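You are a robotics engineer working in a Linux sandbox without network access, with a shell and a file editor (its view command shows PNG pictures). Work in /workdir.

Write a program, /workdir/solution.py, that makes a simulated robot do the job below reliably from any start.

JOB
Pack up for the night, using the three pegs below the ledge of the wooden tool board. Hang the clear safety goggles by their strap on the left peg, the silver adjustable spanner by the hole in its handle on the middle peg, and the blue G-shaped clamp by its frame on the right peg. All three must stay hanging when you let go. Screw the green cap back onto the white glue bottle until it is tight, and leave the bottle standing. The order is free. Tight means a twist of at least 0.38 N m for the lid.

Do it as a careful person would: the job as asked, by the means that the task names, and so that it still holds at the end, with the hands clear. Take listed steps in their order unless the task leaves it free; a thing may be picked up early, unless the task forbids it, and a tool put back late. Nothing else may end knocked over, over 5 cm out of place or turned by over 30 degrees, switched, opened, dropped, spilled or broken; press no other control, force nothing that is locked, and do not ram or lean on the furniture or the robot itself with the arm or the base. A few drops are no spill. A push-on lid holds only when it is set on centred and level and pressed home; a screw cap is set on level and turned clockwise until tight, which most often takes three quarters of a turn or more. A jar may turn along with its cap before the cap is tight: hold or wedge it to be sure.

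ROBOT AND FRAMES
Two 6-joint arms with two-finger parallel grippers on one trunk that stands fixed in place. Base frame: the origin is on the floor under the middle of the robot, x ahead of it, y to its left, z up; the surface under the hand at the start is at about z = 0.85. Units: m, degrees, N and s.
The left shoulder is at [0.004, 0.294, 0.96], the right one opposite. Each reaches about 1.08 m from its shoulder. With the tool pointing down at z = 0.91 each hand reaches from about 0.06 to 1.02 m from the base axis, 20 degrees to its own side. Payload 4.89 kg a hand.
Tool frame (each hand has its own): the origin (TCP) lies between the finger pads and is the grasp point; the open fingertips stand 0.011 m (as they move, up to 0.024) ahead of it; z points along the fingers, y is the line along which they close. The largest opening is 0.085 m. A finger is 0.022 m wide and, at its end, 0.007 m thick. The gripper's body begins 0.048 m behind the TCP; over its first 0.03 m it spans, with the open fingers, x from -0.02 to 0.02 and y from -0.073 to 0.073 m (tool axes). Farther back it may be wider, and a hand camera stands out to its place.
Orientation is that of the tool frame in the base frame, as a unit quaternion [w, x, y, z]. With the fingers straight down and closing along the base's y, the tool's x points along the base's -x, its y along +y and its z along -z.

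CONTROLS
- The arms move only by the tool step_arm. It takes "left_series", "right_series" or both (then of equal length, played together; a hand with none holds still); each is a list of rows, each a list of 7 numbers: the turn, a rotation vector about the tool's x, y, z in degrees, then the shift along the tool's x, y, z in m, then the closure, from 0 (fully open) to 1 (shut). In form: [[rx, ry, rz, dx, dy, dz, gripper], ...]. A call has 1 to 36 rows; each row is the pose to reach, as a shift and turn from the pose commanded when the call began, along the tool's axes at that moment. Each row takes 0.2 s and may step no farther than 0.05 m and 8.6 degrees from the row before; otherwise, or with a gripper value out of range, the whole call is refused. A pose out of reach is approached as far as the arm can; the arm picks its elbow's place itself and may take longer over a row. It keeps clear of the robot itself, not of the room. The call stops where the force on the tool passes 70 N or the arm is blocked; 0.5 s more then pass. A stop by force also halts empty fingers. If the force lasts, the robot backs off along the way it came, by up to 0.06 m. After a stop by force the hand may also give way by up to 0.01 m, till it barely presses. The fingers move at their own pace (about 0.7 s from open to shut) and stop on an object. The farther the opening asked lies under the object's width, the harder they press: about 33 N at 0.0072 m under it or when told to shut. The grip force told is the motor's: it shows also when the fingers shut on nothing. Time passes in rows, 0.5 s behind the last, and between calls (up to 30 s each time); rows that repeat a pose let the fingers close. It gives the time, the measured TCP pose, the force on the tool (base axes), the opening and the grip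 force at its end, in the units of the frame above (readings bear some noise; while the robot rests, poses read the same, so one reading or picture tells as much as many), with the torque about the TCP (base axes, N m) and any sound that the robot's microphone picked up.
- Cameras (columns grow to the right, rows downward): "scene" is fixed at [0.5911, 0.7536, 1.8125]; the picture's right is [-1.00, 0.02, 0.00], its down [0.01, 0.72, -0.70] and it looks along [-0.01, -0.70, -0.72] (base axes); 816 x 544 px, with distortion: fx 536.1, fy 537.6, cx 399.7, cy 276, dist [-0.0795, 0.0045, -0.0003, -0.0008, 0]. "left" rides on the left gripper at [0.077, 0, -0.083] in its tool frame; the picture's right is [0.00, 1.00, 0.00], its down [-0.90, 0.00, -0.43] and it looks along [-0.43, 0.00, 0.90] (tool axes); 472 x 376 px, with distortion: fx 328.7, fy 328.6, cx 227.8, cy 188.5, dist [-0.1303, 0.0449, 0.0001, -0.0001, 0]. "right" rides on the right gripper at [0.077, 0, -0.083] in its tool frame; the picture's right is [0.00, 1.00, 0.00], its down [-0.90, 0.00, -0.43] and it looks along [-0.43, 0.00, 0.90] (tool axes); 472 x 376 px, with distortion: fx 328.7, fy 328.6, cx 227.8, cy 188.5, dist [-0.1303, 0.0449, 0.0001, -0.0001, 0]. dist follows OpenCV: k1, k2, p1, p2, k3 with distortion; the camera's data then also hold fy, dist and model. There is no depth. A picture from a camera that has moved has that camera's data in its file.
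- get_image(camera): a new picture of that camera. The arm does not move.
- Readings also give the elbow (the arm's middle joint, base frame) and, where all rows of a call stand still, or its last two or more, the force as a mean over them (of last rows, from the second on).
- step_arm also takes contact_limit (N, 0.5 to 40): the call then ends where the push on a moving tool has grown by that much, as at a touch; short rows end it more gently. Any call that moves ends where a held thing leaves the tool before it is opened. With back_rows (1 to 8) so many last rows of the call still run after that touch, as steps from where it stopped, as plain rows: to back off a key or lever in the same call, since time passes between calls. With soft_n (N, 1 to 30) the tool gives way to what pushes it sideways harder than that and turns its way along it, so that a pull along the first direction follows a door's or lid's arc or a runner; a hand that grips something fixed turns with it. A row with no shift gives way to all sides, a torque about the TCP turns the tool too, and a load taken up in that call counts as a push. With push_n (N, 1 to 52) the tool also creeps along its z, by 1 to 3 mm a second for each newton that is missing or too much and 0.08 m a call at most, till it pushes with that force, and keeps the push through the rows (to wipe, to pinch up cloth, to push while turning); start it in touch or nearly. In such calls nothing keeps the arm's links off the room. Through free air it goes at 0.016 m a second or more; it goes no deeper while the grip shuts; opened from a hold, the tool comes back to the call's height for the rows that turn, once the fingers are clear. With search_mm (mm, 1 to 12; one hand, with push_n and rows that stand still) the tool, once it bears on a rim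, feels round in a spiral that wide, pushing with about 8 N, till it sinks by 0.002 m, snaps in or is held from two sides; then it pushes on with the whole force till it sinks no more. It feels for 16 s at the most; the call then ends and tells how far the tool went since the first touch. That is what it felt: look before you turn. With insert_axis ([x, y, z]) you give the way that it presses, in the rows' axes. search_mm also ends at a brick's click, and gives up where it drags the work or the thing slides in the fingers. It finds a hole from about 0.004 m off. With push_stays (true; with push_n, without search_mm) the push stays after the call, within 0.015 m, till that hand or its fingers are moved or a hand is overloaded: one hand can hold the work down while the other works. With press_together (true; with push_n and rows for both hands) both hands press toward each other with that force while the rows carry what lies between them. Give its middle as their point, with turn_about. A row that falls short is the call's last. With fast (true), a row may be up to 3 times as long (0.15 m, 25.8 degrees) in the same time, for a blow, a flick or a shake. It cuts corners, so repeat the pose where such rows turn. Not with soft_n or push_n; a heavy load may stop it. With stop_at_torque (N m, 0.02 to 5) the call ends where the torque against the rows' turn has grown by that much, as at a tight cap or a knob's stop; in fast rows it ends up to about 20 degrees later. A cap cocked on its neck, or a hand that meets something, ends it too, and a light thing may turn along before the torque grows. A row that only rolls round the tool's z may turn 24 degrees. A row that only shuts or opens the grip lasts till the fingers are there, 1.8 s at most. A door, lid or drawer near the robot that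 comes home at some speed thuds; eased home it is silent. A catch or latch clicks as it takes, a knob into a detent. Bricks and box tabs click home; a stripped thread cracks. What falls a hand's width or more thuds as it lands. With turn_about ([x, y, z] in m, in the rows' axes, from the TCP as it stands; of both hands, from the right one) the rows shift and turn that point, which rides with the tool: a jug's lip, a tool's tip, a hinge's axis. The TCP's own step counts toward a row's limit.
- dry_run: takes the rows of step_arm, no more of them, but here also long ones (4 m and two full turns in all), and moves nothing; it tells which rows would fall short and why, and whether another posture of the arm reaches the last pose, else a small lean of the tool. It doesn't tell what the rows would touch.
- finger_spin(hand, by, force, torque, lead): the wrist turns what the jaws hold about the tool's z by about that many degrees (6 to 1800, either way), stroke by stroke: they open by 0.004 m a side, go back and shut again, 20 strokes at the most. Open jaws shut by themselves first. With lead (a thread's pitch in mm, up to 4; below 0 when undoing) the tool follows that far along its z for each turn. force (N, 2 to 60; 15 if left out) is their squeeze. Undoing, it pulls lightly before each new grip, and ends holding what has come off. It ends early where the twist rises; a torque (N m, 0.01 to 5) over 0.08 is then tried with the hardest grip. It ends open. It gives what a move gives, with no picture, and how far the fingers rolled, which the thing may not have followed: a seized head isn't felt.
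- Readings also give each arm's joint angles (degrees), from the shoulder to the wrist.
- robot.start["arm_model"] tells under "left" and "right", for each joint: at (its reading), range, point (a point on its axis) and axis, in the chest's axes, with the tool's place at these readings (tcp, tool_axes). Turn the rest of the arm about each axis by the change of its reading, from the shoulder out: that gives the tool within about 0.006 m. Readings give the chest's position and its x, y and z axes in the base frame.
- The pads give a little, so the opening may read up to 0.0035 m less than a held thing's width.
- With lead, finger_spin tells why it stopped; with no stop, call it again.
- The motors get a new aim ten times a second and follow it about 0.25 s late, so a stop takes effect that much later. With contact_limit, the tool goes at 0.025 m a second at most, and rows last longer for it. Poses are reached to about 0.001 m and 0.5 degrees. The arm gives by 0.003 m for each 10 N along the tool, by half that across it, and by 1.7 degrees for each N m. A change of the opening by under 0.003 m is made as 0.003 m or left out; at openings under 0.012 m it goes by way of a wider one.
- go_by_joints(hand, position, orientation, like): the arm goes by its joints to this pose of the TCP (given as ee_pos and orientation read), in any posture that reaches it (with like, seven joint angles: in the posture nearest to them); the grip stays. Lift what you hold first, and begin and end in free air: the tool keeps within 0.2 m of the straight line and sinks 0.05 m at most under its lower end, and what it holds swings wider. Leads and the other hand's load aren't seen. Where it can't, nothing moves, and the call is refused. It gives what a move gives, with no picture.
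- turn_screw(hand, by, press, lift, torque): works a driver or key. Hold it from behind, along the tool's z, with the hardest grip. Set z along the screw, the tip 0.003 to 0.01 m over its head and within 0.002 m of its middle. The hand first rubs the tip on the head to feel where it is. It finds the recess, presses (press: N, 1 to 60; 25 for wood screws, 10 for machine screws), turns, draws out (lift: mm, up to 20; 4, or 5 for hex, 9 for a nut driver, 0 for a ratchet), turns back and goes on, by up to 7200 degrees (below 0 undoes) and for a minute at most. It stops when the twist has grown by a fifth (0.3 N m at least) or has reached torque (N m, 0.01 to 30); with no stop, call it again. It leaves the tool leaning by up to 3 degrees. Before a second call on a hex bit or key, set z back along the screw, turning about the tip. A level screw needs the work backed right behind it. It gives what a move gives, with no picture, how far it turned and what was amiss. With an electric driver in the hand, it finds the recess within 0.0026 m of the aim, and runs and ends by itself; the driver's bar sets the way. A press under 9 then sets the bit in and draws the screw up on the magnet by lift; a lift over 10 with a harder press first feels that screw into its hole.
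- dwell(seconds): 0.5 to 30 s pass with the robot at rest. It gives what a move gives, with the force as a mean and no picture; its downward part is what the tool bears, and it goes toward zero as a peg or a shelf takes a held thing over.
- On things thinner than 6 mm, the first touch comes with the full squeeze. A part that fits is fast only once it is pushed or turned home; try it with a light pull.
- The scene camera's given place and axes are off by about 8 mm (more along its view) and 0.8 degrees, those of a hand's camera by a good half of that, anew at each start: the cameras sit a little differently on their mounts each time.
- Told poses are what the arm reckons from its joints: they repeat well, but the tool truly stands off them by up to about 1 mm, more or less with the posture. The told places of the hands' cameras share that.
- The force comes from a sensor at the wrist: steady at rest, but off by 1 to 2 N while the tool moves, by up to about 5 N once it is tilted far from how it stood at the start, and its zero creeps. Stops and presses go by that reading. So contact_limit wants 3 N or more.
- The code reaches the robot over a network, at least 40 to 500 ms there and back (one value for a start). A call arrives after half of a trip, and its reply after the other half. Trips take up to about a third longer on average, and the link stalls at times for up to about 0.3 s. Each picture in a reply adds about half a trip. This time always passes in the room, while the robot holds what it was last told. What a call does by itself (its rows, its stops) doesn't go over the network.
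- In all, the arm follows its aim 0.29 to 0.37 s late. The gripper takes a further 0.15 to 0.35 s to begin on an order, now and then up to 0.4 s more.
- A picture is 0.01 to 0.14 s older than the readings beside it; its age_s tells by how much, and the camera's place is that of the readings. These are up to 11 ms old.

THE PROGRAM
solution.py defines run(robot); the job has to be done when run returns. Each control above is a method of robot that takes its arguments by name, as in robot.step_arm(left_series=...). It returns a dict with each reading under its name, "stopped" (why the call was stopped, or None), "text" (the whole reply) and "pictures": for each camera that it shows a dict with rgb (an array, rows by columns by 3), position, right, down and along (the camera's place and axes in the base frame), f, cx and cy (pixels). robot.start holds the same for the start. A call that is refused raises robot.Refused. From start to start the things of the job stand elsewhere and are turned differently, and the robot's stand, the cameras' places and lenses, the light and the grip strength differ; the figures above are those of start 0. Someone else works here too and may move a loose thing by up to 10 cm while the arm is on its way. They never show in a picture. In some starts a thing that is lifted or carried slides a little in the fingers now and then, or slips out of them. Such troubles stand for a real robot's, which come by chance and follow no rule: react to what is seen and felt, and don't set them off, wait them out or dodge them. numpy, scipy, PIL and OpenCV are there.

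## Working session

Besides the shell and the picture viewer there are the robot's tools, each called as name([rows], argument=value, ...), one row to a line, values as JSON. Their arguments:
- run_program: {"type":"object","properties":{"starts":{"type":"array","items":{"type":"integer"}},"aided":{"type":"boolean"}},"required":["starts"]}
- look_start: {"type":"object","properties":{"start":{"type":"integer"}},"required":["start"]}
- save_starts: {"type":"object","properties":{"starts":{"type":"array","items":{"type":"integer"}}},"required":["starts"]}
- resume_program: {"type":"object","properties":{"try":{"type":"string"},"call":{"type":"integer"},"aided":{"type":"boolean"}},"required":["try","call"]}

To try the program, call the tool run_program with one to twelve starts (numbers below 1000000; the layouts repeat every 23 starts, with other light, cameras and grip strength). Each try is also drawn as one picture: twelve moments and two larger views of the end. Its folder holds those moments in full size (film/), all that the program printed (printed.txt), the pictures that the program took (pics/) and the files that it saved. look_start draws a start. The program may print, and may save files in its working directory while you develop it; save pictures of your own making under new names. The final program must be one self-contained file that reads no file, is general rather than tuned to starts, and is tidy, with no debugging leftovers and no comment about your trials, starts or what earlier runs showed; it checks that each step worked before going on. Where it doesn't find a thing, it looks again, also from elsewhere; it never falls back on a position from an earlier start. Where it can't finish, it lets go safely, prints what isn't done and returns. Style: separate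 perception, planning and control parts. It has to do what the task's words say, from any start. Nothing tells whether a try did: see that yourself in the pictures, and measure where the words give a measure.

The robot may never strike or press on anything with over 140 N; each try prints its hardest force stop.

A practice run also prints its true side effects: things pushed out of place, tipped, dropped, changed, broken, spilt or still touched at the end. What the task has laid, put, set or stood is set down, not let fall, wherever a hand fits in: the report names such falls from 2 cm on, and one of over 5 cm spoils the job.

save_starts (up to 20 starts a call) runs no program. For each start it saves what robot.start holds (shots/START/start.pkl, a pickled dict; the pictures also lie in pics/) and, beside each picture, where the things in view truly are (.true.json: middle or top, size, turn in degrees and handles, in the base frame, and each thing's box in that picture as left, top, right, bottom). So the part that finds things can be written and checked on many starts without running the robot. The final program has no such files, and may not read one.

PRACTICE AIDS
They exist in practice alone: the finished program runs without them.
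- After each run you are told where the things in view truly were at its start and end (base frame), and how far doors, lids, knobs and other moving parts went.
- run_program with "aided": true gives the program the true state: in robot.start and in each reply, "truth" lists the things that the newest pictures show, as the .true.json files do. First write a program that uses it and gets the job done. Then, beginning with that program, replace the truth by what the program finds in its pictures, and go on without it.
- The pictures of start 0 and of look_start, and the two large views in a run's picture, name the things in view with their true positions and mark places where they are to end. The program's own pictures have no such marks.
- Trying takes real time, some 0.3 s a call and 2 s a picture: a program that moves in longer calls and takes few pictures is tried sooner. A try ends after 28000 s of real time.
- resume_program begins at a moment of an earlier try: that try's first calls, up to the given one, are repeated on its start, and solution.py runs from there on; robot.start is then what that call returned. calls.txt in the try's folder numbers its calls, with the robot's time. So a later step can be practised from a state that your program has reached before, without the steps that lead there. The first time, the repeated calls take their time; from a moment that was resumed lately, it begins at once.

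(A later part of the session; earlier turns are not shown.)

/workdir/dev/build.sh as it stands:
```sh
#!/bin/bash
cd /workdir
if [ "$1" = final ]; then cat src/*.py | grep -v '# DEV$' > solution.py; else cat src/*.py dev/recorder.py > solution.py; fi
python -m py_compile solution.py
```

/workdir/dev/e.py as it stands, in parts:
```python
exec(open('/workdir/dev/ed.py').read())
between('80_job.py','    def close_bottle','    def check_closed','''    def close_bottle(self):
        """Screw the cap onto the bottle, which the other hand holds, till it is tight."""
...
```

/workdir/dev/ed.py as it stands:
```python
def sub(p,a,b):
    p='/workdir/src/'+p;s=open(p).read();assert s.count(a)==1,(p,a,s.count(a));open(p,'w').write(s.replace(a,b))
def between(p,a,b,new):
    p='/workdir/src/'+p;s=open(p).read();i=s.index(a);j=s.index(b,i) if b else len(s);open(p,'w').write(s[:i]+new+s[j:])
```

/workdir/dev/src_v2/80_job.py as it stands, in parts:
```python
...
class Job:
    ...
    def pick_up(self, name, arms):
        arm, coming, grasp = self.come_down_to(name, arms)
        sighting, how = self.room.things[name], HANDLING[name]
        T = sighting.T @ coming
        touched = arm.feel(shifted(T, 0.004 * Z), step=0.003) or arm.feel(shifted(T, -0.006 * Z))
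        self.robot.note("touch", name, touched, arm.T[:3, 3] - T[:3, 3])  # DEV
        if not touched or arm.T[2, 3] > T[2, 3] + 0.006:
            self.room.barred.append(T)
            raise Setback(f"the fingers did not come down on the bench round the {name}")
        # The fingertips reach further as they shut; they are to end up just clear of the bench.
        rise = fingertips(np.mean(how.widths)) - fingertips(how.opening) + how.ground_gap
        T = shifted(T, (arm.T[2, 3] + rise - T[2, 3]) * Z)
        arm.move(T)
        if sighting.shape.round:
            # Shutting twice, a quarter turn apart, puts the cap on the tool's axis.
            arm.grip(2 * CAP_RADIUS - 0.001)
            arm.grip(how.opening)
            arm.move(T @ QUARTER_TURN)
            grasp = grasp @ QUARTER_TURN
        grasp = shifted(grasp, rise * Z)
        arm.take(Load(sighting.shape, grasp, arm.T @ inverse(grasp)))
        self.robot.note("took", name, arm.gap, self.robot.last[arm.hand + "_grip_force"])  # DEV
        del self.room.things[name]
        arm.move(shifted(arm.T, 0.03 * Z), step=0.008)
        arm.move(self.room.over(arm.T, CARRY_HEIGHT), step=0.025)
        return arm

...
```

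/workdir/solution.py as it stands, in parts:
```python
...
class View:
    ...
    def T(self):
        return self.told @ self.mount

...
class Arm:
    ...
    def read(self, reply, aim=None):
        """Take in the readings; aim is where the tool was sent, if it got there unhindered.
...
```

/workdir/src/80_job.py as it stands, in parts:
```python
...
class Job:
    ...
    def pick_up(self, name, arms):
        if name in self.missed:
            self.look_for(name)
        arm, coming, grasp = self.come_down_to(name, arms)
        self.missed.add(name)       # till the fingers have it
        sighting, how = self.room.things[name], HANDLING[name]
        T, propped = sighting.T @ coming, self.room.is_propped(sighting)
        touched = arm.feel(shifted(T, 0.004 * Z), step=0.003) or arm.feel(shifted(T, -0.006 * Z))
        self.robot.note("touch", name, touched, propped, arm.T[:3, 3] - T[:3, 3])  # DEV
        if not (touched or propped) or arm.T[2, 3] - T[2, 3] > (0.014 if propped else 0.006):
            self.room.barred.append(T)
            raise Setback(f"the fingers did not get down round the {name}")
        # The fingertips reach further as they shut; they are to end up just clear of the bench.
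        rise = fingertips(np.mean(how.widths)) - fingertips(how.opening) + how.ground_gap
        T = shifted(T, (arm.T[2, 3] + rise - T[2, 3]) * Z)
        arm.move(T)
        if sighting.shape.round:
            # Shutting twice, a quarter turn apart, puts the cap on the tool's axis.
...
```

```bash
cd /workdir; python - <<'E'
import glob,re
rows=[]
for f in sorted(glob.glob('runs/03[2-5]*/log.txt')+glob.glob('runs/043*/log.txt')):
    F=None
    for l in open(f):
        w=l.split()
        if w[3:5]==['took','goggles']: F=float(w[6])
        if w[3:5]==['inhand','goggles'] and F:
            n=[float(x) for x in re.findall(r'-?\d+\.?\d*(?:e-?\d+)?',' '.join(w[5:]))];rows.append((F,n[0],round(n[5],1)));F=None
rows.sort();print(len(rows),rows[:12],max(abs(r[2]) for r in rows))
E
sed -n '/c135 /,$p' runs/044_start1324/log.txt | grep -E "inhand|took|SETBACK|sound|touch|found" | cut -c1-110 | head; grep -h -A7 "touch .* True \[" runs/039*/log.txt runs/041*/log.txt | grep -E "touch .*(True|False) True|sound|slipped" | cut -c1-90 | head -24
```

```text
40 [(24.1, 0.9444, -3.8), (24.8, 1.0, -3.4), (26.5, 1.0, -3.9), (26.6, 1.0, -3.3), (26.9, 1.0, -3.7), (27.3, 1.0, -2.9), (27.4, 1.0, -3.3), (27.4, 1.0, -2.9), (27.7, 1.0, -3.5), (28.7, 1.0, -3.1), (29.3, 1.0, -3.0), (30.2, 1.0, -3.3)] 4.8
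c139 t443 v45 inhand goggles 0.4000 [ 0.012  -0.0022  0.0068] [ -0.3089 -18.1417   0.5657] 0.0051 @[0.8062 0.2
c148 t480 v45 SETBACK the load does not lie in the fingers as it should
c161 t496 v50 found goggles 1.0939 False @[0.3852 0.3355 0.8597] 170.4
c170 t512 v53 touch goggles True False [ 0.0006 -0.     -0.0011]
c172 t515 v53 took goggles 0.0043 26.4000
c178 t530 v54 inhand goggles 1.0000 [ 0.0031 -0.001   0.0028] [-0.0044 -3.3578 -0.1027] 0.0043 @[0.8193 0.2216
c181 t532 v55 inhand goggles 0.9333 [-0.0004  0.0003  0.0008] [ 0.0341 -1.9584  0.0798] 0.0043 @[0.8222 0.2191
c183 t535 v56 inhand goggles 0.9333 [ 0.0019 -0.0009  0.0019] [-0.0507 -1.3009  0.0181] 0.0043 @[0.9403 0.2007
c357 t1108 v137 touch clamp False True [ 0.0001 -0.0003 -0.0061]
c202 t612 v68 touch clamp True True [0.0004 0.0002 0.0093]
c205 t617 v68 SETBACK the clamp slipped out of the fingers
c219 t677 v72 touch clamp False True [ 0.0002  0.     -0.006 ]
c72 t174 v27 touch goggles False True [ 0.      0.0001 -0.006 ]
c81 t192 v31 touch goggles True True [-0.0005 -0.0001 -0.0006]
c124 t253 v46 touch goggles False True [ 0.0002 -0.0002 -0.006 ]
c566 t1741 v230 touch clamp True True [-0.0001  0.0007  0.0214]
c585 t1793 v236 touch clamp True True [0.0004 0.0011 0.0288]
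c604 t1850 v242 touch clamp True True [-0.0007  0.0016  0.0272]
c623 t1901 v248 touch clamp True True [0.0007 0.0017 0.0193]
c642 t1954 v254 touch clamp True True [-0.0001  0.0014  0.0164]
```

```bash
cd /workdir; python - <<'E'
exec(open('/workdir/dev/ed.py').read())
sub('80_job.py','arm.T[2, 3] - T[2, 3] > (0.014 if propped else 0.006):','arm.T[2, 3] > T[2, 3] + 0.006:')
E
sed -n '/^def run(robot):/,$p' solution.py | tac | sed '/^def run/q' | tac > dev/rail_run.py; dev/build.sh; (echo; echo; cat dev/rail_run.py) >> solution.py; tail -11 solution.py
```

```text
def run(robot):
    robot = Recorder(robot)
    job = Job(robot)
    job.left.follow(joint_path([job.left.q, PARK]))
    job.survey()
    job.room.things.pop("goggles", None)
    job.sources["goggles"] = pose(rot(Z, -20), [0.4, 0.249, job.room.bench_z]) @ pose(rot(Z, 90), [0, 0.07, 0.01])
    job.lost["goggles"] = np.array([0.62, 0.3, 1.2])
    print(job.attempt(job.hang, "goggles", tidy_up=job.recover))
    job.park(job.left)
```

resume_program(try="038_start1324", call=57, aided=true)

```text
start 1324: the program ran to its end; ended at 590 s after 211 calls; force stops 0; side effects: none; picture: runs/045_start1324/film.png
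truly, at the start (base frame, m): g clamp middle [0.421, -0.412, 0.863], turned 122.0 degrees; right peg top [1.01, -0.3, 1.229], turned -90.0 degrees; adjustable spanner middle [0.447, -0.078, 0.858], turned -90.0 degrees; middle peg top [1.01, -0.05, 1.229], turned -90.0 degrees; safety goggles middle [0.4, 0.249, 0.887], turned -20.0 degrees; left peg top [1.01, 0.2, 1.229], turned -90.0 degrees; glue bottle middle [0.337, -0.08, 0.934], turned 56.0 degrees; lid middle [0.33, -0.25, 0.858], turned -90.0 degrees
truly, at the end (base frame, m): g clamp middle [0.421, -0.412, 0.863], turned 122.0 degrees; right peg top [1.01, -0.3, 1.229], turned -90.0 degrees; adjustable spanner middle [0.447, -0.078, 0.858], turned -90.0 degrees; middle peg top [1.01, -0.05, 1.229], turned -90.0 degrees; safety goggles middle [0.654, 0.311, 0.903], turned 92.0 degrees; left peg top [1.01, 0.2, 1.229], turned -90.0 degrees; glue bottle middle [0.337, -0.08, 0.934], turned 56.0 degrees; drill stop button middle [0.635, 0.684, 1.325], slid to -0.0 (shut 0.0, open 0.004); drill guard middle [0.652, 0.702, 1.189], turned to 0.0 degrees (shut 0.0, open 100.0); drill feed lever middle [0.724, 0.622, 1.376], turned to -0.0 degrees (shut 0.0, open 100.0); drill quill middle [0.7, 0.7, 1.284], slid to -0.0 (shut 0.0, open 0.06); right dowel middle [0.631, 0.268, 0.898], slid to 0.0 (shut 0.0, open 0.014); oak rail middle [0.57, -0.5, 0.865], turned -97.0 degrees; dowelled rail middle [0.628, 0.338, 0.87], turned -87.0 degrees; walnut offcut middle [0.38, 0.52, 0.862], turned -90.0 degrees; walnut board middle [0.6, -0.24, 0.861], turned -82.0 degrees
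truly, parts that move: left dowel slides from 0 (shut) to 14 (open) mm: 0 at the start, 0 to 0 on the way, 0 at the end; right dowel slides from 0 (shut) to 14 (open) mm: 0 at the start, 0 to 0 on the way, 0 at the end; drill feed lever turns from 0 (shut) to 100 (open) degrees: -0 at the start, -0 to -0 on the way, -0 at the end; drill quill slides from 0 (shut) to 60 (open) mm: -0 at the start, -0 to -0 on the way, -0 at the end; drill belt lid turns from 0 (shut) to 105 (open) degrees: -0 at the start, -0 to -0 on the way, -0 at the end; left bench drawer slides from 0 (shut) to 360 (open) mm: 0 at the start, 0 to 0 on the way, 0 at the end; drill stop button slides from 0 (shut) to 4 (open) mm: -0 at the start, -0 to -0 on the way, -0 at the end; drill guard turns from 0 (shut) to 100 (open) degrees: 0 at the start, 0 to 0 on the way, 0 at the end
Setback: the fingers did not get down round the goggles.
Setback: the fingers did not get down round the goggles.
Setback: the fingers did not get down round the goggles.
Setback: the fingers did not get down round the goggles.
Setback: the fingers did not get down round the goggles.
Setback: the fingers did not get down round the goggles.
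Setback: the fingers did not get down round the goggles.
Setback: the fingers did not get down round the goggles.
Setback: the fingers did not get down round the goggles.
Setback: the fingers did not get down round the goggles.
the fingers did not get down round the goggles
```

```bash
cd /workdir; grep -E "touch|took|inhand|sound" runs/045_start1324/log.txt | cut -c1-100 | head -20
```

```text
c56 t270 v24 touch goggles True False [-0.0028  0.0062  0.0373]
c73 t305 v30 touch goggles True True [-0.0003  0.0001  0.012 ]
c90 t341 v36 touch goggles True True [0.0001 0.0005 0.0131]
c107 t377 v42 touch goggles True True [0.     0.0003 0.0152]
c124 t413 v48 touch goggles True True [-0.0009  0.0002  0.0188]
c141 t447 v54 touch goggles True True [-0.0006  0.001   0.0144]
c158 t481 v60 touch goggles True True [-0.0012 -0.0004  0.0177]
c175 t517 v66 touch goggles True True [-0.0013  0.0016  0.0186]
c192 t551 v72 touch goggles True True [-0.0003  0.0002  0.0116]
c209 t584 v78 touch goggles True True [-0.0005  0.0015  0.0144]
```

```bash
cd /workdir; dev/build.sh final; cp solution.py dev/final_v3.py; diff dev/final_v2.py solution.py; awk 'length>100' solution.py | wc -l; python -m pyflakes solution.py 2>/dev/null; grep -nE "DEV|truth|open\(|pickle" solution.py
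```

```text
679c679,688
< def locate(views, shape, bench_z, low, high):
---
> def measure_propped(views, sighting):
>     """The same for a thing that may lie on something else: higher than the bench, and aslant."""
>     shape = sighting.shape
>     slack = [0.008, 0.008, 0.015] + [0 if shape.round else 8] * 3
>     T, share = fit_outline(views, shape.cue, shape.outline, sighting.T, slack, (12, 6, 3, 3),
>                            pose(p=sighting.middle))
>     return Sighting(shape, T, share) if T[2, 2] > 0.8 else replace(sighting, score=0.0)
> 
> 
> def locate(views, shape, ground_z, low, high, measure=measure_on_bench):
682,683c691,692
<     for rough in search(views, shape, bench_z, low, high):
<         exact = measure_on_bench(views, rough)
---
>     for rough in search(views, shape, ground_z, low, high):
>         exact = measure(views, rough)
769a779
> MAST = (-0.1, 0.0)                                  # the upright post behind the shoulders
840a851
>         """Whether the joints keep within their limits, and the elbow off the mast."""
842c853,854
<         return q is not None and ((q > low - slack) & (q < high + slack)).all()
---
>         return (q is not None and ((q > low - slack) & (q < high + slack)).all()
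>                 and np.linalg.norm(self.chain(q)[1][2, :2] - MAST) > 0.145 - 0.007 * slack)
911a924,929
>     def is_propped(self, sighting):
>         """Whether a thing is higher than it would be on the bare bench."""
>         flat = sighting.shape.balls[:, 2] + sighting.shape.height + self.bench_z
>         lift = sighting.balls[:, 2] - flat
>         return lift.max() > 0.012 and lift.mean() > 0.003
> 
1009c1027
<     "goggles": Handling(0.034, (0.002, 0.009), 0, 0.034, (-0.022, 0, 0), pitch=-7),
---
>     "goggles": Handling(0.034, (0.002, 0.012), 0, 0.034, (-0.022, 0, 0), pitch=-7),
1305a1324,1325
>         self.sources = {}       # where on the bare bench the things were last picked up
>         self.missed = set()     # the things that the last grasp failed on
1382c1402,1409
<         sighting = locate(views, SHAPES[name], self.room.bench_z, low, high)
---
>         shape, bench_z = SHAPES[name], self.room.bench_z
>         sighting = locate(views, shape, bench_z, low, high)
>         if name in self.sources and (name in self.missed or sighting.score < LEAST_MATCH[name]):
>             # It has been in the air, and may have fallen on something.
>             for height in (0.01, 0.03, 0.05):
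>                 higher = locate(views, shape, bench_z + height, low, high, measure_propped)
>                 if self.room.is_propped(higher) and higher.score > sighting.score:
>                     sighting = higher
1501a1529,1530
>         if name in self.missed:
>             self.look_for(name)
1502a1532
>         self.missed.add(name)       # till the fingers have it
1504c1534
<         T = sighting.T @ coming
---
>         T, propped = sighting.T @ coming, self.room.is_propped(sighting)
1506c1536
<         if not touched or arm.T[2, 3] > T[2, 3] + 0.006:
---
>         if not (touched or propped) or arm.T[2, 3] > T[2, 3] + 0.006:
1508c1538
<             raise Setback(f"the fingers did not come down on the bench round the {name}")
---
>             raise Setback(f"the fingers did not get down round the {name}")
1520c1550,1551
<         arm.take(Load(sighting.shape, grasp, arm.T @ inverse(grasp)))
---
>         arm.take(Load(sighting.shape, grasp,
>                       self.sources[name] if propped else arm.T @ inverse(grasp)))
1521a1553,1554
>         self.missed.remove(name)
>         self.sources[name] = arm.load.source
1523a1557,1561
>         if self.room.before_pegs(arm.T[:3, 3]) < STAND_OFF + 0.1:
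>             arm.move(shifted(arm.T, 0.12 * self.room.pegs[1][:3, 2]))
>         if propped:             # only a grasp on the bare bench is exact
>             self.put_back(arm)
>             return self.pick_up(name, arms)
0
```

run_program(starts=[1611,1635,1659,1683,1707,1731,1755,1779,1803,1827,1851,1875])

```text
start 1611: the program ran to its end; ended at 390 s after 200 calls; force stops 0; side effects: none; picture: runs/046_start1611/film.png
truly, at the start (base frame, m): g clamp middle [0.417, -0.41, 0.863], turned 171.0 degrees; right peg top [1.01, -0.2, 1.229], turned -90.0 degrees; adjustable spanner middle [0.43, -0.02, 0.858], turned -90.0 degrees; middle peg top [1.01, 0.05, 1.229], turned -90.0 degrees; safety goggles middle [0.351, 0.278, 0.887], turned 47.0 degrees; left peg top [1.01, 0.3, 1.229], turned -90.0 degrees; glue bottle middle [0.476, -0.211, 0.934], turned -93.0 degrees
truly, at the end (base frame, m): g clamp middle [1.005, -0.206, 1.154], turned -99.0 degrees; right peg top [1.01, -0.2, 1.229], turned -90.0 degrees; adjustable spanner middle [0.999, 0.052, 1.132], turned 120.0 degrees; middle peg top [1.01, 0.05, 1.229], turned -90.0 degrees; safety goggles middle [1.001, 0.301, 1.151], turned -103.0 degrees; left peg top [1.01, 0.3, 1.229], turned -90.0 degrees; glue bottle middle [0.475, -0.211, 0.934], turned -94.0 degrees; lid middle [0.475, -0.211, 1.014], turned -42.0 degrees; oak rail middle [0.57, -0.4, 0.865], turned -97.0 degrees; dowelled rail middle [0.62, 0.43, 0.87], turned -90.0 degrees; glue brush middle [0.67, -0.38, 0.857], turned -90.0 degrees; drill feed lever middle [0.724, 0.722, 1.376], turned to -0.0 degrees (shut 0.0, open 100.0); wood shaving middle [0.54, -0.6, 0.852], turned -128.0 degrees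; drill guard middle [0.652, 0.802, 1.189], turned to 0.0 degrees (shut 0.0, open 100.0); walnut offcut middle [0.38, 0.62, 0.862], turned -90.0 degrees
truly, parts that move: right dowel slides from 0 (shut) to 14 (open) mm: 0 at the start, 0 to 0 on the way, 0 at the end; left dowel slides from 0 (shut) to 14 (open) mm: 0 at the start, 0 to 0 on the way, 0 at the end; drill feed lever turns from 0 (shut) to 100 (open) degrees: -0 at the start, -0 to -0 on the way, -0 at the end; drill guard turns from 0 (shut) to 100 (open) degrees: 0 at the start, 0 to 0 on the way, 0 at the end; left bench drawer slides from 0 (shut) to 360 (open) mm: 0 at the start, 0 to 0 on the way, 0 at the end; middle bench drawer slides from 0 (shut) to 360 (open) mm: 0 at the start, 0 to 0 on the way, 0 at the end; drill chuck turns from 0 (shut) to 360 (open) degrees: 0 at the start, 0 to 0 on the way, 0 at the end; drill quill slides from 0 (shut) to 60 (open) mm: -0 at the start, -0 to -0 on the way, -0 at the end
The cap is tightened to 0.57 N m.
Done.

start 1635: the program ran to its end; ended at 473 s after 221 calls; force stops 0; side effects: none; picture: runs/046_start1635/film.png
truly, at the start (base frame, m): g clamp middle [0.383, -0.392, 0.863], turned 100.0 degrees; right peg top [1.01, -0.25, 1.229], turned -90.0 degrees; adjustable spanner middle [0.454, -0.076, 0.858], turned 83.0 degrees; middle peg top [1.01, 0.0, 1.229], turned -90.0 degrees; safety goggles middle [0.371, 0.279, 0.887], turned 102.0 degrees; left peg top [1.01, 0.25, 1.229], turned -90.0 degrees; glue bottle middle [0.342, -0.097, 0.934], turned 62.0 degrees; lid middle [0.33, -0.2, 0.858], turned -90.0 degrees
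truly, at the end (base frame, m): g clamp middle [1.007, -0.257, 1.154], turned -96.0 degrees; right peg top [1.01, -0.25, 1.229], turned -90.0 degrees; adjustable spanner middle [1.001, 0.001, 1.131], turned 159.0 degrees; middle peg top [1.01, 0.0, 1.229], turned -90.0 degrees; safety goggles middle [1.0, 0.25, 1.151], turned -104.0 degrees; left peg top [1.01, 0.25, 1.229], turned -90.0 degrees; glue bottle middle [0.323, -0.095, 0.934], turned 62.0 degrees; oak rail middle [0.57, -0.45, 0.865], turned -97.0 degrees; drill feed lever middle [0.724, 0.672, 1.376], turned to -0.0 degrees (shut 0.0, open 100.0); dowelled rail middle [0.62, 0.38, 0.87], turned -90.0 degrees; drill guard middle [0.652, 0.752, 1.189], turned to 0.0 degrees (shut 0.0, open 100.0); lid middle [0.323, -0.095, 1.014], turned 175.0 degrees; drill quill middle [0.7, 0.75, 1.284], slid to -0.0 (shut 0.0, open 0.06); drill chuck middle [0.7, 0.75, 1.192], turned to 0.0 degrees (shut 0.0, open 360.0); glue brush middle [0.67, -0.43, 0.857], turned -90.0 degrees; walnut offcut middle [0.38, 0.57, 0.862], turned -90.0 degrees
truly, parts that move: right dowel slides from 0 (shut) to 14 (open) mm: 0 at the start, 0 to 0 on the way, 0 at the end; left dowel slides from 0 (shut) to 14 (open) mm: 0 at the start, 0 to 0 on the way, 0 at the end; drill feed lever turns from 0 (shut) to 100 (open) degrees: -0 at the start, -0 to -0 on the way, -0 at the end; drill guard turns from 0 (shut) to 100 (open) degrees: 0 at the start, 0 to 0 on the way, 0 at the end; drill chuck turns from 0 (shut) to 360 (open) degrees: 0 at the start, 0 to 0 on the way, 0 at the end; drill quill slides from 0 (shut) to 60 (open) mm: -0 at the start, -0 to -0 on the way, -0 at the end; middle bench drawer slides from 0 (shut) to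 360 (open) mm: 0 at the start, 0 to 0 on the way, 0 at the end
The cap is tightened to 0.55 N m.
Done.

start 1659: the program ran to its end; ended at 594 s after 260 calls; force stops 0; side effects: none; picture: runs/046_start1659/film.png
truly, at the start (base frame, m): g clamp middle [0.385, -0.311, 0.863], turned 135.0 degrees; right peg top [1.06, -0.2, 1.229], turned -90.0 degrees; adjustable spanner middle [0.436, 0.027, 0.858], turned -3.0 degrees; middle peg top [1.06, 0.05, 1.229], turned -90.0 degrees; safety goggles middle [0.392, 0.319, 0.887], turned 81.0 degrees; left peg top [1.06, 0.3, 1.229], turned -90.0 degrees; glue bottle middle [0.416, -0.063, 0.934], turned 151.0 degrees
truly, at the end (base frame, m): g clamp middle [1.061, -0.206, 1.154], turned -94.0 degrees; right peg top [1.06, -0.2, 1.229], turned -90.0 degrees; adjustable spanner middle [1.051, 0.052, 1.132], turned 127.0 degrees; middle peg top [1.06, 0.05, 1.229], turned -90.0 degrees; safety goggles middle [1.042, 0.299, 1.152], turned -87.0 degrees; left peg top [1.06, 0.3, 1.229], turned -90.0 degrees; glue bottle middle [0.469, -0.088, 0.934], turned 154.0 degrees; right dowel middle [0.67, 0.36, 0.898], slid to 0.0 (shut 0.0, open 0.014); oak rail middle [0.62, -0.4, 0.865], turned -97.0 degrees; left dowel middle [0.67, 0.5, 0.898], slid to 0.0 (shut 0.0, open 0.014); dowelled rail middle [0.67, 0.43, 0.87], turned -90.0 degrees; ash offcut middle [0.365, 0.59, 0.862], turned -60.0 degrees; walnut offcut middle [0.43, 0.62, 0.862], turned -90.0 degrees; glue brush middle [0.72, -0.38, 0.857], turned -90.0 degrees; wood shaving middle [0.59, -0.6, 0.852], turned -128.0 degrees
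truly, parts that move: right dowel slides from 0 (shut) to 14 (open) mm: 0 at the start, 0 to 0 on the way, 0 at the end; left dowel slides from 0 (shut) to 14 (open) mm: 0 at the start, 0 to 0 on the way, 0 at the end; drill feed lever turns from 0 (shut) to 100 (open) degrees: -0 at the start, -0 to -0 on the way, -0 at the end; right bench drawer slides from 0 (shut) to 360 (open) mm: 0 at the start, 0 to 0 on the way, 0 at the end
The cap is tightened to 0.58 N m.
Done.

start 1683: the program ran to its end; ended at 537 s after 231 calls; force stops 0; side effects: none; picture: runs/046_start1683/film.png
truly, at the start (base frame, m): g clamp middle [0.388, -0.41, 0.863], turned 119.0 degrees; right peg top [1.01, -0.25, 1.229], turned -90.0 degrees; adjustable spanner middle [0.431, -0.034, 0.858], turned -80.0 degrees; middle peg top [1.01, 0.0, 1.229], turned -90.0 degrees; safety goggles middle [0.357, 0.239, 0.887], turned -100.0 degrees; left peg top [1.01, 0.25, 1.229], turned -90.0 degrees; glue bottle middle [0.339, -0.055, 0.934], turned -93.0 degrees; lid middle [0.33, -0.2, 0.858], turned -90.0 degrees
truly, at the end (base frame, m): g clamp middle [1.01, -0.256, 1.154], turned -94.0 degrees; right peg top [1.01, -0.25, 1.229], turned -90.0 degrees; adjustable spanner middle [0.997, 0.0, 1.132], turned -157.0 degrees; middle peg top [1.01, 0.0, 1.229], turned -90.0 degrees; safety goggles middle [1.002, 0.251, 1.151], turned -103.0 degrees; left peg top [1.01, 0.25, 1.229], turned -90.0 degrees; glue bottle middle [0.31, -0.054, 0.934], turned -94.0 degrees; left dowel middle [0.62, 0.45, 0.898], slid to 0.0 (shut 0.0, open 0.014); right dowel middle [0.62, 0.31, 0.898], slid to 0.0 (shut 0.0, open 0.014); oak rail middle [0.57, -0.45, 0.865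], turned -97.0 degrees; drill feed lever middle [0.724, 0.672, 1.376], turned to -0.0 degrees (shut 0.0, open 100.0); dowelled rail middle [0.62, 0.38, 0.87], turned -90.0 degrees; glue brush middle [0.67, -0.43, 0.857], turned -90.0 degrees; walnut offcut middle [0.38, 0.57, 0.862], turned -90.0 degrees; ash offcut middle [0.315, 0.54, 0.862], turned -60.0 degrees; walnut board middle [0.6, -0.19, 0.861], turned -82.0 degrees
truly, parts that move: right dowel slides from 0 (shut) to 14 (open) mm: 0 at the start, 0 to 0 on the way, 0 at the end; left dowel slides from 0 (shut) to 14 (open) mm: 0 at the start, 0 to 0 on the way, 0 at the end; drill feed lever turns from 0 (shut) to 100 (open) degrees: -0 at the start, -0 to -0 on the way, -0 at the end; middle bench drawer slides from 0 (shut) to 360 (open) mm: 0 at the start, 0 to 0 on the way, 0 at the end
The cap is tightened to 0.58 N m.
Done.

start 1707: the program ran to its end; ended at 387 s after 199 calls; force stops 0; side effects: none; picture: runs/046_start1707/film.png
truly, at the start (base frame, m): g clamp middle [0.39, -0.39, 0.863], turned 123.0 degrees; right peg top [1.01, -0.25, 1.229], turned -90.0 degrees; adjustable spanner middle [0.43, -0.07, 0.858], turned -90.0 degrees; middle peg top [1.01, 0.0, 1.229], turned -90.0 degrees; safety goggles middle [0.344, 0.163, 0.887], turned 83.0 degrees; left peg top [1.01, 0.25, 1.229], turned -90.0 degrees; glue bottle middle [0.48, -0.21, 0.934], turned -90.0 degrees
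truly, at the end (base frame, m): g clamp middle [1.008, -0.257, 1.154], turned -96.0 degrees; right peg top [1.01, -0.25, 1.229], turned -90.0 degrees; adjustable spanner middle [1.0, 0.002, 1.132], turned 125.0 degrees; middle peg top [1.01, 0.0, 1.229], turned -90.0 degrees; safety goggles middle [0.993, 0.249, 1.152], turned -86.0 degrees; left peg top [1.01, 0.25, 1.229], turned -90.0 degrees; glue bottle middle [0.48, -0.21, 0.934], turned -90.0 degrees; lid middle [0.48, -0.21, 1.014], turned -30.0 degrees; drill stop button middle [0.635, 0.734, 1.325], slid to -0.0 (shut 0.0, open 0.004); oak rail middle [0.57, -0.45, 0.865], turned -97.0 degrees; drill feed lever middle [0.724, 0.672, 1.376], turned to -0.0 degrees (shut 0.0, open 100.0); dowelled rail middle [0.62, 0.38, 0.87], turned -90.0 degrees; drill guard middle [0.652, 0.752, 1.189], turned to 0.0 degrees (shut 0.0, open 100.0); drill quill middle [0.7, 0.75, 1.284], slid to -0.0 (shut 0.0, open 0.06); drill chuck middle [0.7, 0.75, 1.192], turned to 0.0 degrees (shut 0.0, open 360.0); glue brush middle [0.67, -0.43, 0.857], turned -90.0 degrees
truly, parts that move: right dowel slides from 0 (shut) to 14 (open) mm: 0 at the start, 0 to 0 on the way, 0 at the end; left dowel slides from 0 (shut) to 14 (open) mm: 0 at the start, 0 to 0 on the way, 0 at the end; drill stop button slides from 0 (shut) to 4 (open) mm: -0 at the start, -0 to -0 on the way, -0 at the end; drill feed lever turns from 0 (shut) to 100 (open) degrees: -0 at the start, -0 to -0 on the way, -0 at the end; drill guard turns from 0 (shut) to 100 (open) degrees: 0 at the start, 0 to 0 on the way, 0 at the end; drill chuck turns from 0 (shut) to 360 (open) degrees: 0 at the start, 0 to 0 on the way, 0 at the end; drill quill slides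 from 0 (shut) to 60 (open) mm: -0 at the start, -0 to -0 on the way, -0 at the end; middle bench drawer slides from 0 (shut) to 360 (open) mm: 0 at the start, 0 to 0 on the way, 0 at the end
The cap is tightened to 0.54 N m.
Done.

start 1731: the program ran to its end; ended at 419 s after 216 calls; force stops 0; side effects: none; picture: runs/046_start1731/film.png
truly, at the start (base frame, m): g clamp middle [0.321, -0.343, 0.863], turned 48.0 degrees; right peg top [1.01, -0.25, 1.229], turned -90.0 degrees; adjustable spanner middle [0.393, -0.079, 0.858], turned 167.0 degrees; middle peg top [1.01, 0.0, 1.229], turned -90.0 degrees; safety goggles middle [0.322, 0.129, 0.887], turned 178.0 degrees; left peg top [1.01, 0.25, 1.229], turned -90.0 degrees; glue bottle middle [0.48, -0.21, 0.934], turned -90.0 degrees
truly, at the end (base frame, m): g clamp middle [1.006, -0.256, 1.154], turned -103.0 degrees; right peg top [1.01, -0.25, 1.229], turned -90.0 degrees; adjustable spanner middle [1.001, 0.0, 1.131], turned -158.0 degrees; middle peg top [1.01, 0.0, 1.229], turned -90.0 degrees; safety goggles middle [1.004, 0.249, 1.15], turned -95.0 degrees; left peg top [1.01, 0.25, 1.229], turned -90.0 degrees; glue bottle middle [0.481, -0.211, 0.934], turned -89.0 degrees; lid middle [0.481, -0.211, 1.014], turned -28.0 degrees; drill stop button middle [0.634, 0.734, 1.325], slid to -0.0 (shut 0.0, open 0.004); oak rail middle [0.57, -0.45, 0.865], turned -97.0 degrees; drill feed lever middle [0.724, 0.672, 1.376], turned to -0.0 degrees (shut 0.0, open 100.0); dowelled rail middle [0.62, 0.38, 0.87], turned -90.0 degrees; drill guard middle [0.652, 0.752, 1.189], turned to 0.0 degrees (shut 0.0, open 100.0); drill quill middle [0.7, 0.75, 1.284],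 slid to -0.0 (shut 0.0, open 0.06); drill chuck middle [0.7, 0.75, 1.192], turned to 0.0 degrees (shut 0.0, open 360.0); glue brush middle [0.67, -0.43, 0.857], turned -90.0 degrees
truly, parts that move: right dowel slides from 0 (shut) to 14 (open) mm: 0 at the start, 0 to 0 on the way, 0 at the end; left dowel slides from 0 (shut) to 14 (open) mm: 0 at the start, 0 to 0 on the way, 0 at the end; drill stop button slides from 0 (shut) to 4 (open) mm: -0 at the start, -0 to -0 on the way, -0 at the end; drill feed lever turns from 0 (shut) to 100 (open) degrees: -0 at the start, -0 to -0 on the way, -0 at the end; drill guard turns from 0 (shut) to 100 (open) degrees: 0 at the start, 0 to 0 on the way, 0 at the end; drill chuck turns from 0 (shut) to 360 (open) degrees: 0 at the start, 0 to 0 on the way, 0 at the end; drill quill slides from 0 (shut) to 60 (open) mm: -0 at the start, -0 to -0 on the way, -0 at the end
The cap is tightened to 0.57 N m.
Done.

start 1755: the program ran to its end; ended at 416 s after 220 calls; force stops 0; side effects: none; picture: runs/046_start1755/film.png
truly, at the start (base frame, m): g clamp middle [0.316, -0.347, 0.863], turned 122.0 degrees; right peg top [0.96, -0.25, 1.229], turned -90.0 degrees; adjustable spanner middle [0.341, -0.01, 0.858], turned 34.0 degrees; middle peg top [0.96, 0.0, 1.229], turned -90.0 degrees; safety goggles middle [0.291, 0.269, 0.887], turned 165.0 degrees; left peg top [0.96, 0.25, 1.229], turned -90.0 degrees; glue bottle middle [0.376, -0.17, 0.934], turned -52.0 degrees; lid middle [0.28, -0.2, 0.858], turned -90.0 degrees
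truly, at the end (base frame, m): g clamp middle [0.956, -0.256, 1.154], turned -100.0 degrees; right peg top [0.96, -0.25, 1.229], turned -90.0 degrees; adjustable spanner middle [0.951, 0.002, 1.132], turned 136.0 degrees; middle peg top [0.96, 0.0, 1.229], turned -90.0 degrees; safety goggles middle [0.952, 0.251, 1.151], turned -101.0 degrees; left peg top [0.96, 0.25, 1.229], turned -90.0 degrees; glue bottle middle [0.393, -0.169, 0.934], turned -54.0 degrees; lid middle [0.393, -0.169, 1.014], turned -140.0 degrees; left dowel middle [0.57, 0.45, 0.898], slid to 0.0 (shut 0.0, open 0.014); right dowel middle [0.57, 0.31, 0.898], slid to 0.0 (shut 0.0, open 0.014); drill feed lever middle [0.674, 0.672, 1.376], turned to -0.0 degrees (shut 0.0, open 100.0); dowelled rail middle [0.57, 0.38, 0.87], turned -90.0 degrees; oak rail middle [0.52, -0.45, 0.865], turned -97.0 degrees; glue brush middle [0.62, -0.43, 0.857], turned -90.0 degrees; glue pot middle [0.7, -0.39, 0.873], turned -90.0 degrees; walnut board middle [0.55, -0.19, 0.861], turned -82.0 degrees
truly, parts that move: right dowel slides from 0 (shut) to 14 (open) mm: 0 at the start, 0 to 0 on the way, 0 at the end; left dowel slides from 0 (shut) to 14 (open) mm: 0 at the start, 0 to 0 on the way, 0 at the end; drill feed lever turns from 0 (shut) to 100 (open) degrees: -0 at the start, -0 to -0 on the way, -0 at the end
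The cap is tightened to 0.58 N m.
Done.

start 1779: the program ran to its end; ended at 475 s after 242 calls; force stops 0; side effects: none; picture: runs/046_start1779/film.png
truly, at the start (base frame, m): g clamp middle [0.408, -0.422, 0.863], turned 91.0 degrees; adjustable spanner middle [0.447, -0.134, 0.858], turned -112.0 degrees; safety goggles middle [0.364, 0.188, 0.887], turned 5.0 degrees; glue bottle middle [0.325, -0.168, 0.934], turned -176.0 degrees
truly, at the end (base frame, m): g clamp middle [1.008, -0.307, 1.154], turned -97.0 degrees; adjustable spanner middle [1.002, -0.048, 1.131], turned 129.0 degrees; safety goggles middle [0.984, 0.2, 1.152], turned -92.0 degrees; left peg top [1.01, 0.2, 1.229], turned -90.0 degrees; glue bottle middle [0.348, -0.13, 0.934], turned -177.0 degrees; left dowel middle [0.62, 0.4, 0.898], slid to 0.0 (shut 0.0, open 0.014); lid middle [0.348, -0.13, 1.014], turned 165.0 degrees; right dowel middle [0.62, 0.26, 0.898], slid to 0.0 (shut 0.0, open 0.014); oak rail middle [0.57, -0.5, 0.865], turned -97.0 degrees; dowelled rail middle [0.62, 0.33, 0.87], turned -90.0 degrees; walnut offcut middle [0.38, 0.52, 0.862], turned -90.0 degrees; walnut board middle [0.6, -0.24, 0.861], turned -82.0 degrees; ash offcut middle [0.315, 0.49, 0.862], turned -60.0 degrees; glue brush middle [0.67, -0.48, 0.857], turned -90.0 degrees
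truly, parts that move: right dowel slides from 0 (shut) to 14 (open) mm: 0 at the start, 0 to 0 on the way, 0 at the end; left dowel slides from 0 (shut) to 14 (open) mm: 0 at the start, 0 to 0 on the way, 0 at the end; middle bench drawer slides from 0 (shut) to 360 (open) mm: 0 at the start, 0 to 0 on the way, 0 at the end
Setback: the goggles slipped out of the fingers.
The cap is tightened to 0.57 N m.
Done.

start 1803: the program ran to its end; ended at 608 s after 276 calls; force stops 0; side effects: none; picture: runs/046_start1803/film.png
truly, at the start (base frame, m): g clamp middle [0.345, -0.437, 0.863], turned -86.0 degrees; right peg top [1.01, -0.3, 1.229], turned -90.0 degrees; adjustable spanner middle [0.396, -0.067, 0.858], turned -143.0 degrees; middle peg top [1.01, -0.05, 1.229], turned -90.0 degrees; safety goggles middle [0.38, 0.195, 0.887], turned -26.0 degrees; left peg top [1.01, 0.2, 1.229], turned -90.0 degrees; glue bottle middle [0.48, -0.26, 0.934], turned -90.0 degrees; lid middle [0.33, -0.25, 0.858], turned -90.0 degrees
truly, at the end (base frame, m): g clamp middle [1.013, -0.306, 1.153], turned -89.0 degrees; right peg top [1.01, -0.3, 1.229], turned -90.0 degrees; adjustable spanner middle [0.999, -0.05, 1.132], turned -159.0 degrees; middle peg top [1.01, -0.05, 1.229], turned -90.0 degrees; safety goggles middle [0.981, 0.199, 1.153], turned -93.0 degrees; left peg top [1.01, 0.2, 1.229], turned -90.0 degrees; glue bottle middle [0.479, -0.26, 0.934], turned -91.0 degrees; lid middle [0.479, -0.26, 1.014], turned -41.0 degrees; drill guard middle [0.652, 0.702, 1.189], turned to 0.0 degrees (shut 0.0, open 100.0); drill feed lever middle [0.724, 0.622, 1.376], turned to -0.0 degrees (shut 0.0, open 100.0); drill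 quill middle [0.7, 0.7, 1.284], slid to -0.0 (shut 0.0, open 0.06); drill chuck middle [0.7, 0.7, 1.192], turned to 0.0 degrees (shut 0.0, open 360.0); right dowel middle [0.62, 0.26, 0.898], slid to 0.0 (shut 0.0, open 0.014); oak rail middle [0.57, -0.5, 0.865], turned -97.0 degrees; dowelled rail middle [0.62, 0.33, 0.87], turned -90.0 degrees; walnut offcut middle [0.38, 0.52, 0.862], turned -90.0 degrees
truly, parts that move: right dowel slides from 0 (shut) to 14 (open) mm: 0 at the start, 0 to 0 on the way, 0 at the end; left dowel slides from 0 (shut) to 14 (open) mm: 0 at the start, 0 to 0 on the way, 0 at the end; drill guard turns from 0 (shut) to 100 (open) degrees: 0 at the start, 0 to 0 on the way, 0 at the end; drill feed lever turns from 0 (shut) to 100 (open) degrees: -0 at the start, -0 to -0 on the way, -0 at the end; drill chuck turns from 0 (shut) to 360 (open) degrees: 0 at the start, 0 to 0 on the way, 0 at the end; drill quill slides from 0 (shut) to 60 (open) mm: -0 at the start, -0 to -0 on the way, -0 at the end
Setback: the spanner slipped out of the fingers.
Setback: the clamp slipped out of the fingers.
The cap is tightened to 0.57 N m.
Done.

start 1827: the program ran to its end; ended at 393 s after 198 calls; force stops 0; side effects: none; picture: runs/046_start1827/film.png
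truly, at the start (base frame, m): g clamp middle [0.32, -0.38, 0.863], turned 43.0 degrees; adjustable spanner middle [0.329, -0.042, 0.858], turned 89.0 degrees; safety goggles middle [0.288, 0.277, 0.887], turned -63.0 degrees; glue bottle middle [0.43, -0.21, 0.934], turned -90.0 degrees; lid middle [0.28, -0.2, 0.858], turned -90.0 degrees
truly, at the end (base frame, m): g clamp middle [0.956, -0.256, 1.154], turned -102.0 degrees; adjustable spanner middle [0.951, 0.002, 1.132], turned 132.0 degrees; safety goggles middle [0.946, 0.25, 1.152], turned -72.0 degrees; left peg top [0.96, 0.25, 1.229], turned -90.0 degrees; glue bottle middle [0.431, -0.212, 0.934], turned -90.0 degrees; lid middle [0.431, -0.212, 1.014], turned -27.0 degrees; right dowel middle [0.57, 0.31, 0.898], slid to 0.0 (shut 0.0, open 0.014); oak rail middle [0.52, -0.45, 0.865], turned -97.0 degrees; dowelled rail middle [0.57, 0.38, 0.87], turned -90.0 degrees; glue brush middle [0.62, -0.43, 0.857], turned -90.0 degrees; glue pot middle [0.7, -0.39, 0.873], turned -90.0 degrees; walnut board middle [0.55, -0.19, 0.861], turned -82.0 degrees; wooden mallet middle [0.7, 0.36, 0.88], turned -87.0 degrees
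truly, parts that move: right dowel slides from 0 (shut) to 14 (open) mm: 0 at the start, 0 to 0 on the way, 0 at the end; left dowel slides from 0 (shut) to 14 (open) mm: 0 at the start, 0 to 0 on the way, 0 at the end
The cap is tightened to 0.59 N m.
Done.

start 1851: the program ran to its end; ended at 444 s after 230 calls; force stops 0; side effects: none; picture: runs/046_start1851/film.png
truly, at the start (base frame, m): g clamp middle [0.4, -0.35, 0.863], turned -90.0 degrees; right peg top [1.01, -0.25, 1.229], turned -90.0 degrees; adjustable spanner middle [0.439, -0.007, 0.858], turned -92.0 degrees; middle peg top [1.01, 0.0, 1.229], turned -90.0 degrees; safety goggles middle [0.314, 0.314, 0.887], turned 90.0 degrees; left peg top [1.01, 0.25, 1.229], turned -90.0 degrees; glue bottle middle [0.407, -0.2, 0.934], turned -80.0 degrees; lid middle [0.33, -0.2, 0.858], turned -90.0 degrees
truly, at the end (base frame, m): g clamp middle [1.009, -0.256, 1.154], turned -98.0 degrees; right peg top [1.01, -0.25, 1.229], turned -90.0 degrees; adjustable spanner middle [0.999, 0.0, 1.132], turned -157.0 degrees; middle peg top [1.01, 0.0, 1.229], turned -90.0 degrees; safety goggles middle [1.002, 0.25, 1.151], turned -98.0 degrees; left peg top [1.01, 0.25, 1.229], turned -90.0 degrees; glue bottle middle [0.454, -0.201, 0.934], turned -79.0 degrees; lid middle [0.454, -0.201, 1.014], turned -132.0 degrees; oak rail middle [0.57, -0.45, 0.865], turned -97.0 degrees; drill feed lever middle [0.724, 0.672, 1.376], turned to -0.0 degrees (shut 0.0, open 100.0); dowelled rail middle [0.62, 0.38, 0.87], turned -90.0 degrees; drill guard middle [0.652, 0.752, 1.189], turned to 0.0 degrees (shut 0.0, open 100.0); drill quill middle [0.7, 0.75, 1.284], slid to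 -0.0 (shut 0.0, open 0.06); drill chuck middle [0.7, 0.75, 1.192], turned to 0.0 degrees (shut 0.0, open 360.0); glue brush middle [0.67, -0.43, 0.857], turned -90.0 degrees; walnut offcut middle [0.38, 0.57, 0.862], turned -90.0 degrees
truly, parts that move: right dowel slides from 0 (shut) to 14 (open) mm: 0 at the start, 0 to 0 on the way, 0 at the end; left dowel slides from 0 (shut) to 14 (open) mm: 0 at the start, 0 to 0 on the way, 0 at the end; drill feed lever turns from 0 (shut) to 100 (open) degrees: -0 at the start, -0 to -0 on the way, -0 at the end; drill guard turns from 0 (shut) to 100 (open) degrees: 0 at the start, 0 to 0 on the way, 0 at the end; drill chuck turns from 0 (shut) to 360 (open) degrees: 0 at the start, 0 to 0 on the way, 0 at the end; drill quill slides from 0 (shut) to 60 (open) mm: -0 at the start, -0 to -0 on the way, -0 at the end; left bench drawer slides from 0 (shut) to 360 (open) mm: 0 at the start, 0 to 0 on the way, 0 at the end; middle bench drawer slides from 0 (shut) to 360 (open) mm: 0 at the start, 0 to 0 on the way, 0 at the end
The cap is tightened to 0.56 N m.
Done.

start 1875: the program ran to its end; ended at 452 s after 225 calls; force stops 0; side effects: none; picture: runs/046_start1875/film.png
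truly, at the start (base frame, m): g clamp middle [0.354, -0.36, 0.863], turned 133.0 degrees; right peg top [1.01, -0.2, 1.229], turned -90.0 degrees; adjustable spanner middle [0.437, 0.009, 0.858], turned -115.0 degrees; middle peg top [1.01, 0.05, 1.229], turned -90.0 degrees; safety goggles middle [0.339, 0.291, 0.887], turned -97.0 degrees; left peg top [1.01, 0.3, 1.229], turned -90.0 degrees; glue bottle middle [0.478, -0.209, 0.934], turned -169.0 degrees; lid middle [0.33, -0.15, 0.858], turned -90.0 degrees
truly, at the end (base frame, m): g clamp middle [1.009, -0.206, 1.154], turned -93.0 degrees; right peg top [1.01, -0.2, 1.229], turned -90.0 degrees; adjustable spanner middle [1.001, 0.052, 1.131], turned 130.0 degrees; middle peg top [1.01, 0.05, 1.229], turned -90.0 degrees; safety goggles middle [0.998, 0.298, 1.151], turned -75.0 degrees; left peg top [1.01, 0.3, 1.229], turned -90.0 degrees; glue bottle middle [0.478, -0.208, 0.934], turned -172.0 degrees; lid middle [0.478, -0.208, 1.014], turned 70.0 degrees; right dowel middle [0.62, 0.36, 0.898], slid to 0.0 (shut 0.0, open 0.014); left dowel middle [0.62, 0.5, 0.898], slid to 0.0 (shut 0.0, open 0.014); oak rail middle [0.57, -0.4, 0.865], turned -97.0 degrees; dowelled rail middle [0.62, 0.43, 0.87], turned -90.0 degrees; glue brush middle [0.67, -0.38, 0.857], turned -90.0 degrees; drill feed lever middle [0.724, 0.722, 1.376], turned to -0.0 degrees (shut 0.0, open 100.0); wood shaving middle [0.54, -0.6, 0.852], turned -128.0 degrees
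truly, parts that move: right dowel slides from 0 (shut) to 14 (open) mm: 0 at the start, 0 to 0 on the way, 0 at the end; left dowel slides from 0 (shut) to 14 (open) mm: 0 at the start, 0 to 0 on the way, 0 at the end; drill feed lever turns from 0 (shut) to 100 (open) degrees: -0 at the start, -0 to -0 on the way, -0 at the end; right bench drawer slides from 0 (shut) to 360 (open) mm: 0 at the start, 0 to 0 on the way, 0 at the end
Setback: the spanner slipped out of the fingers.
The cap is tightened to 0.55 N m.
Done.
```

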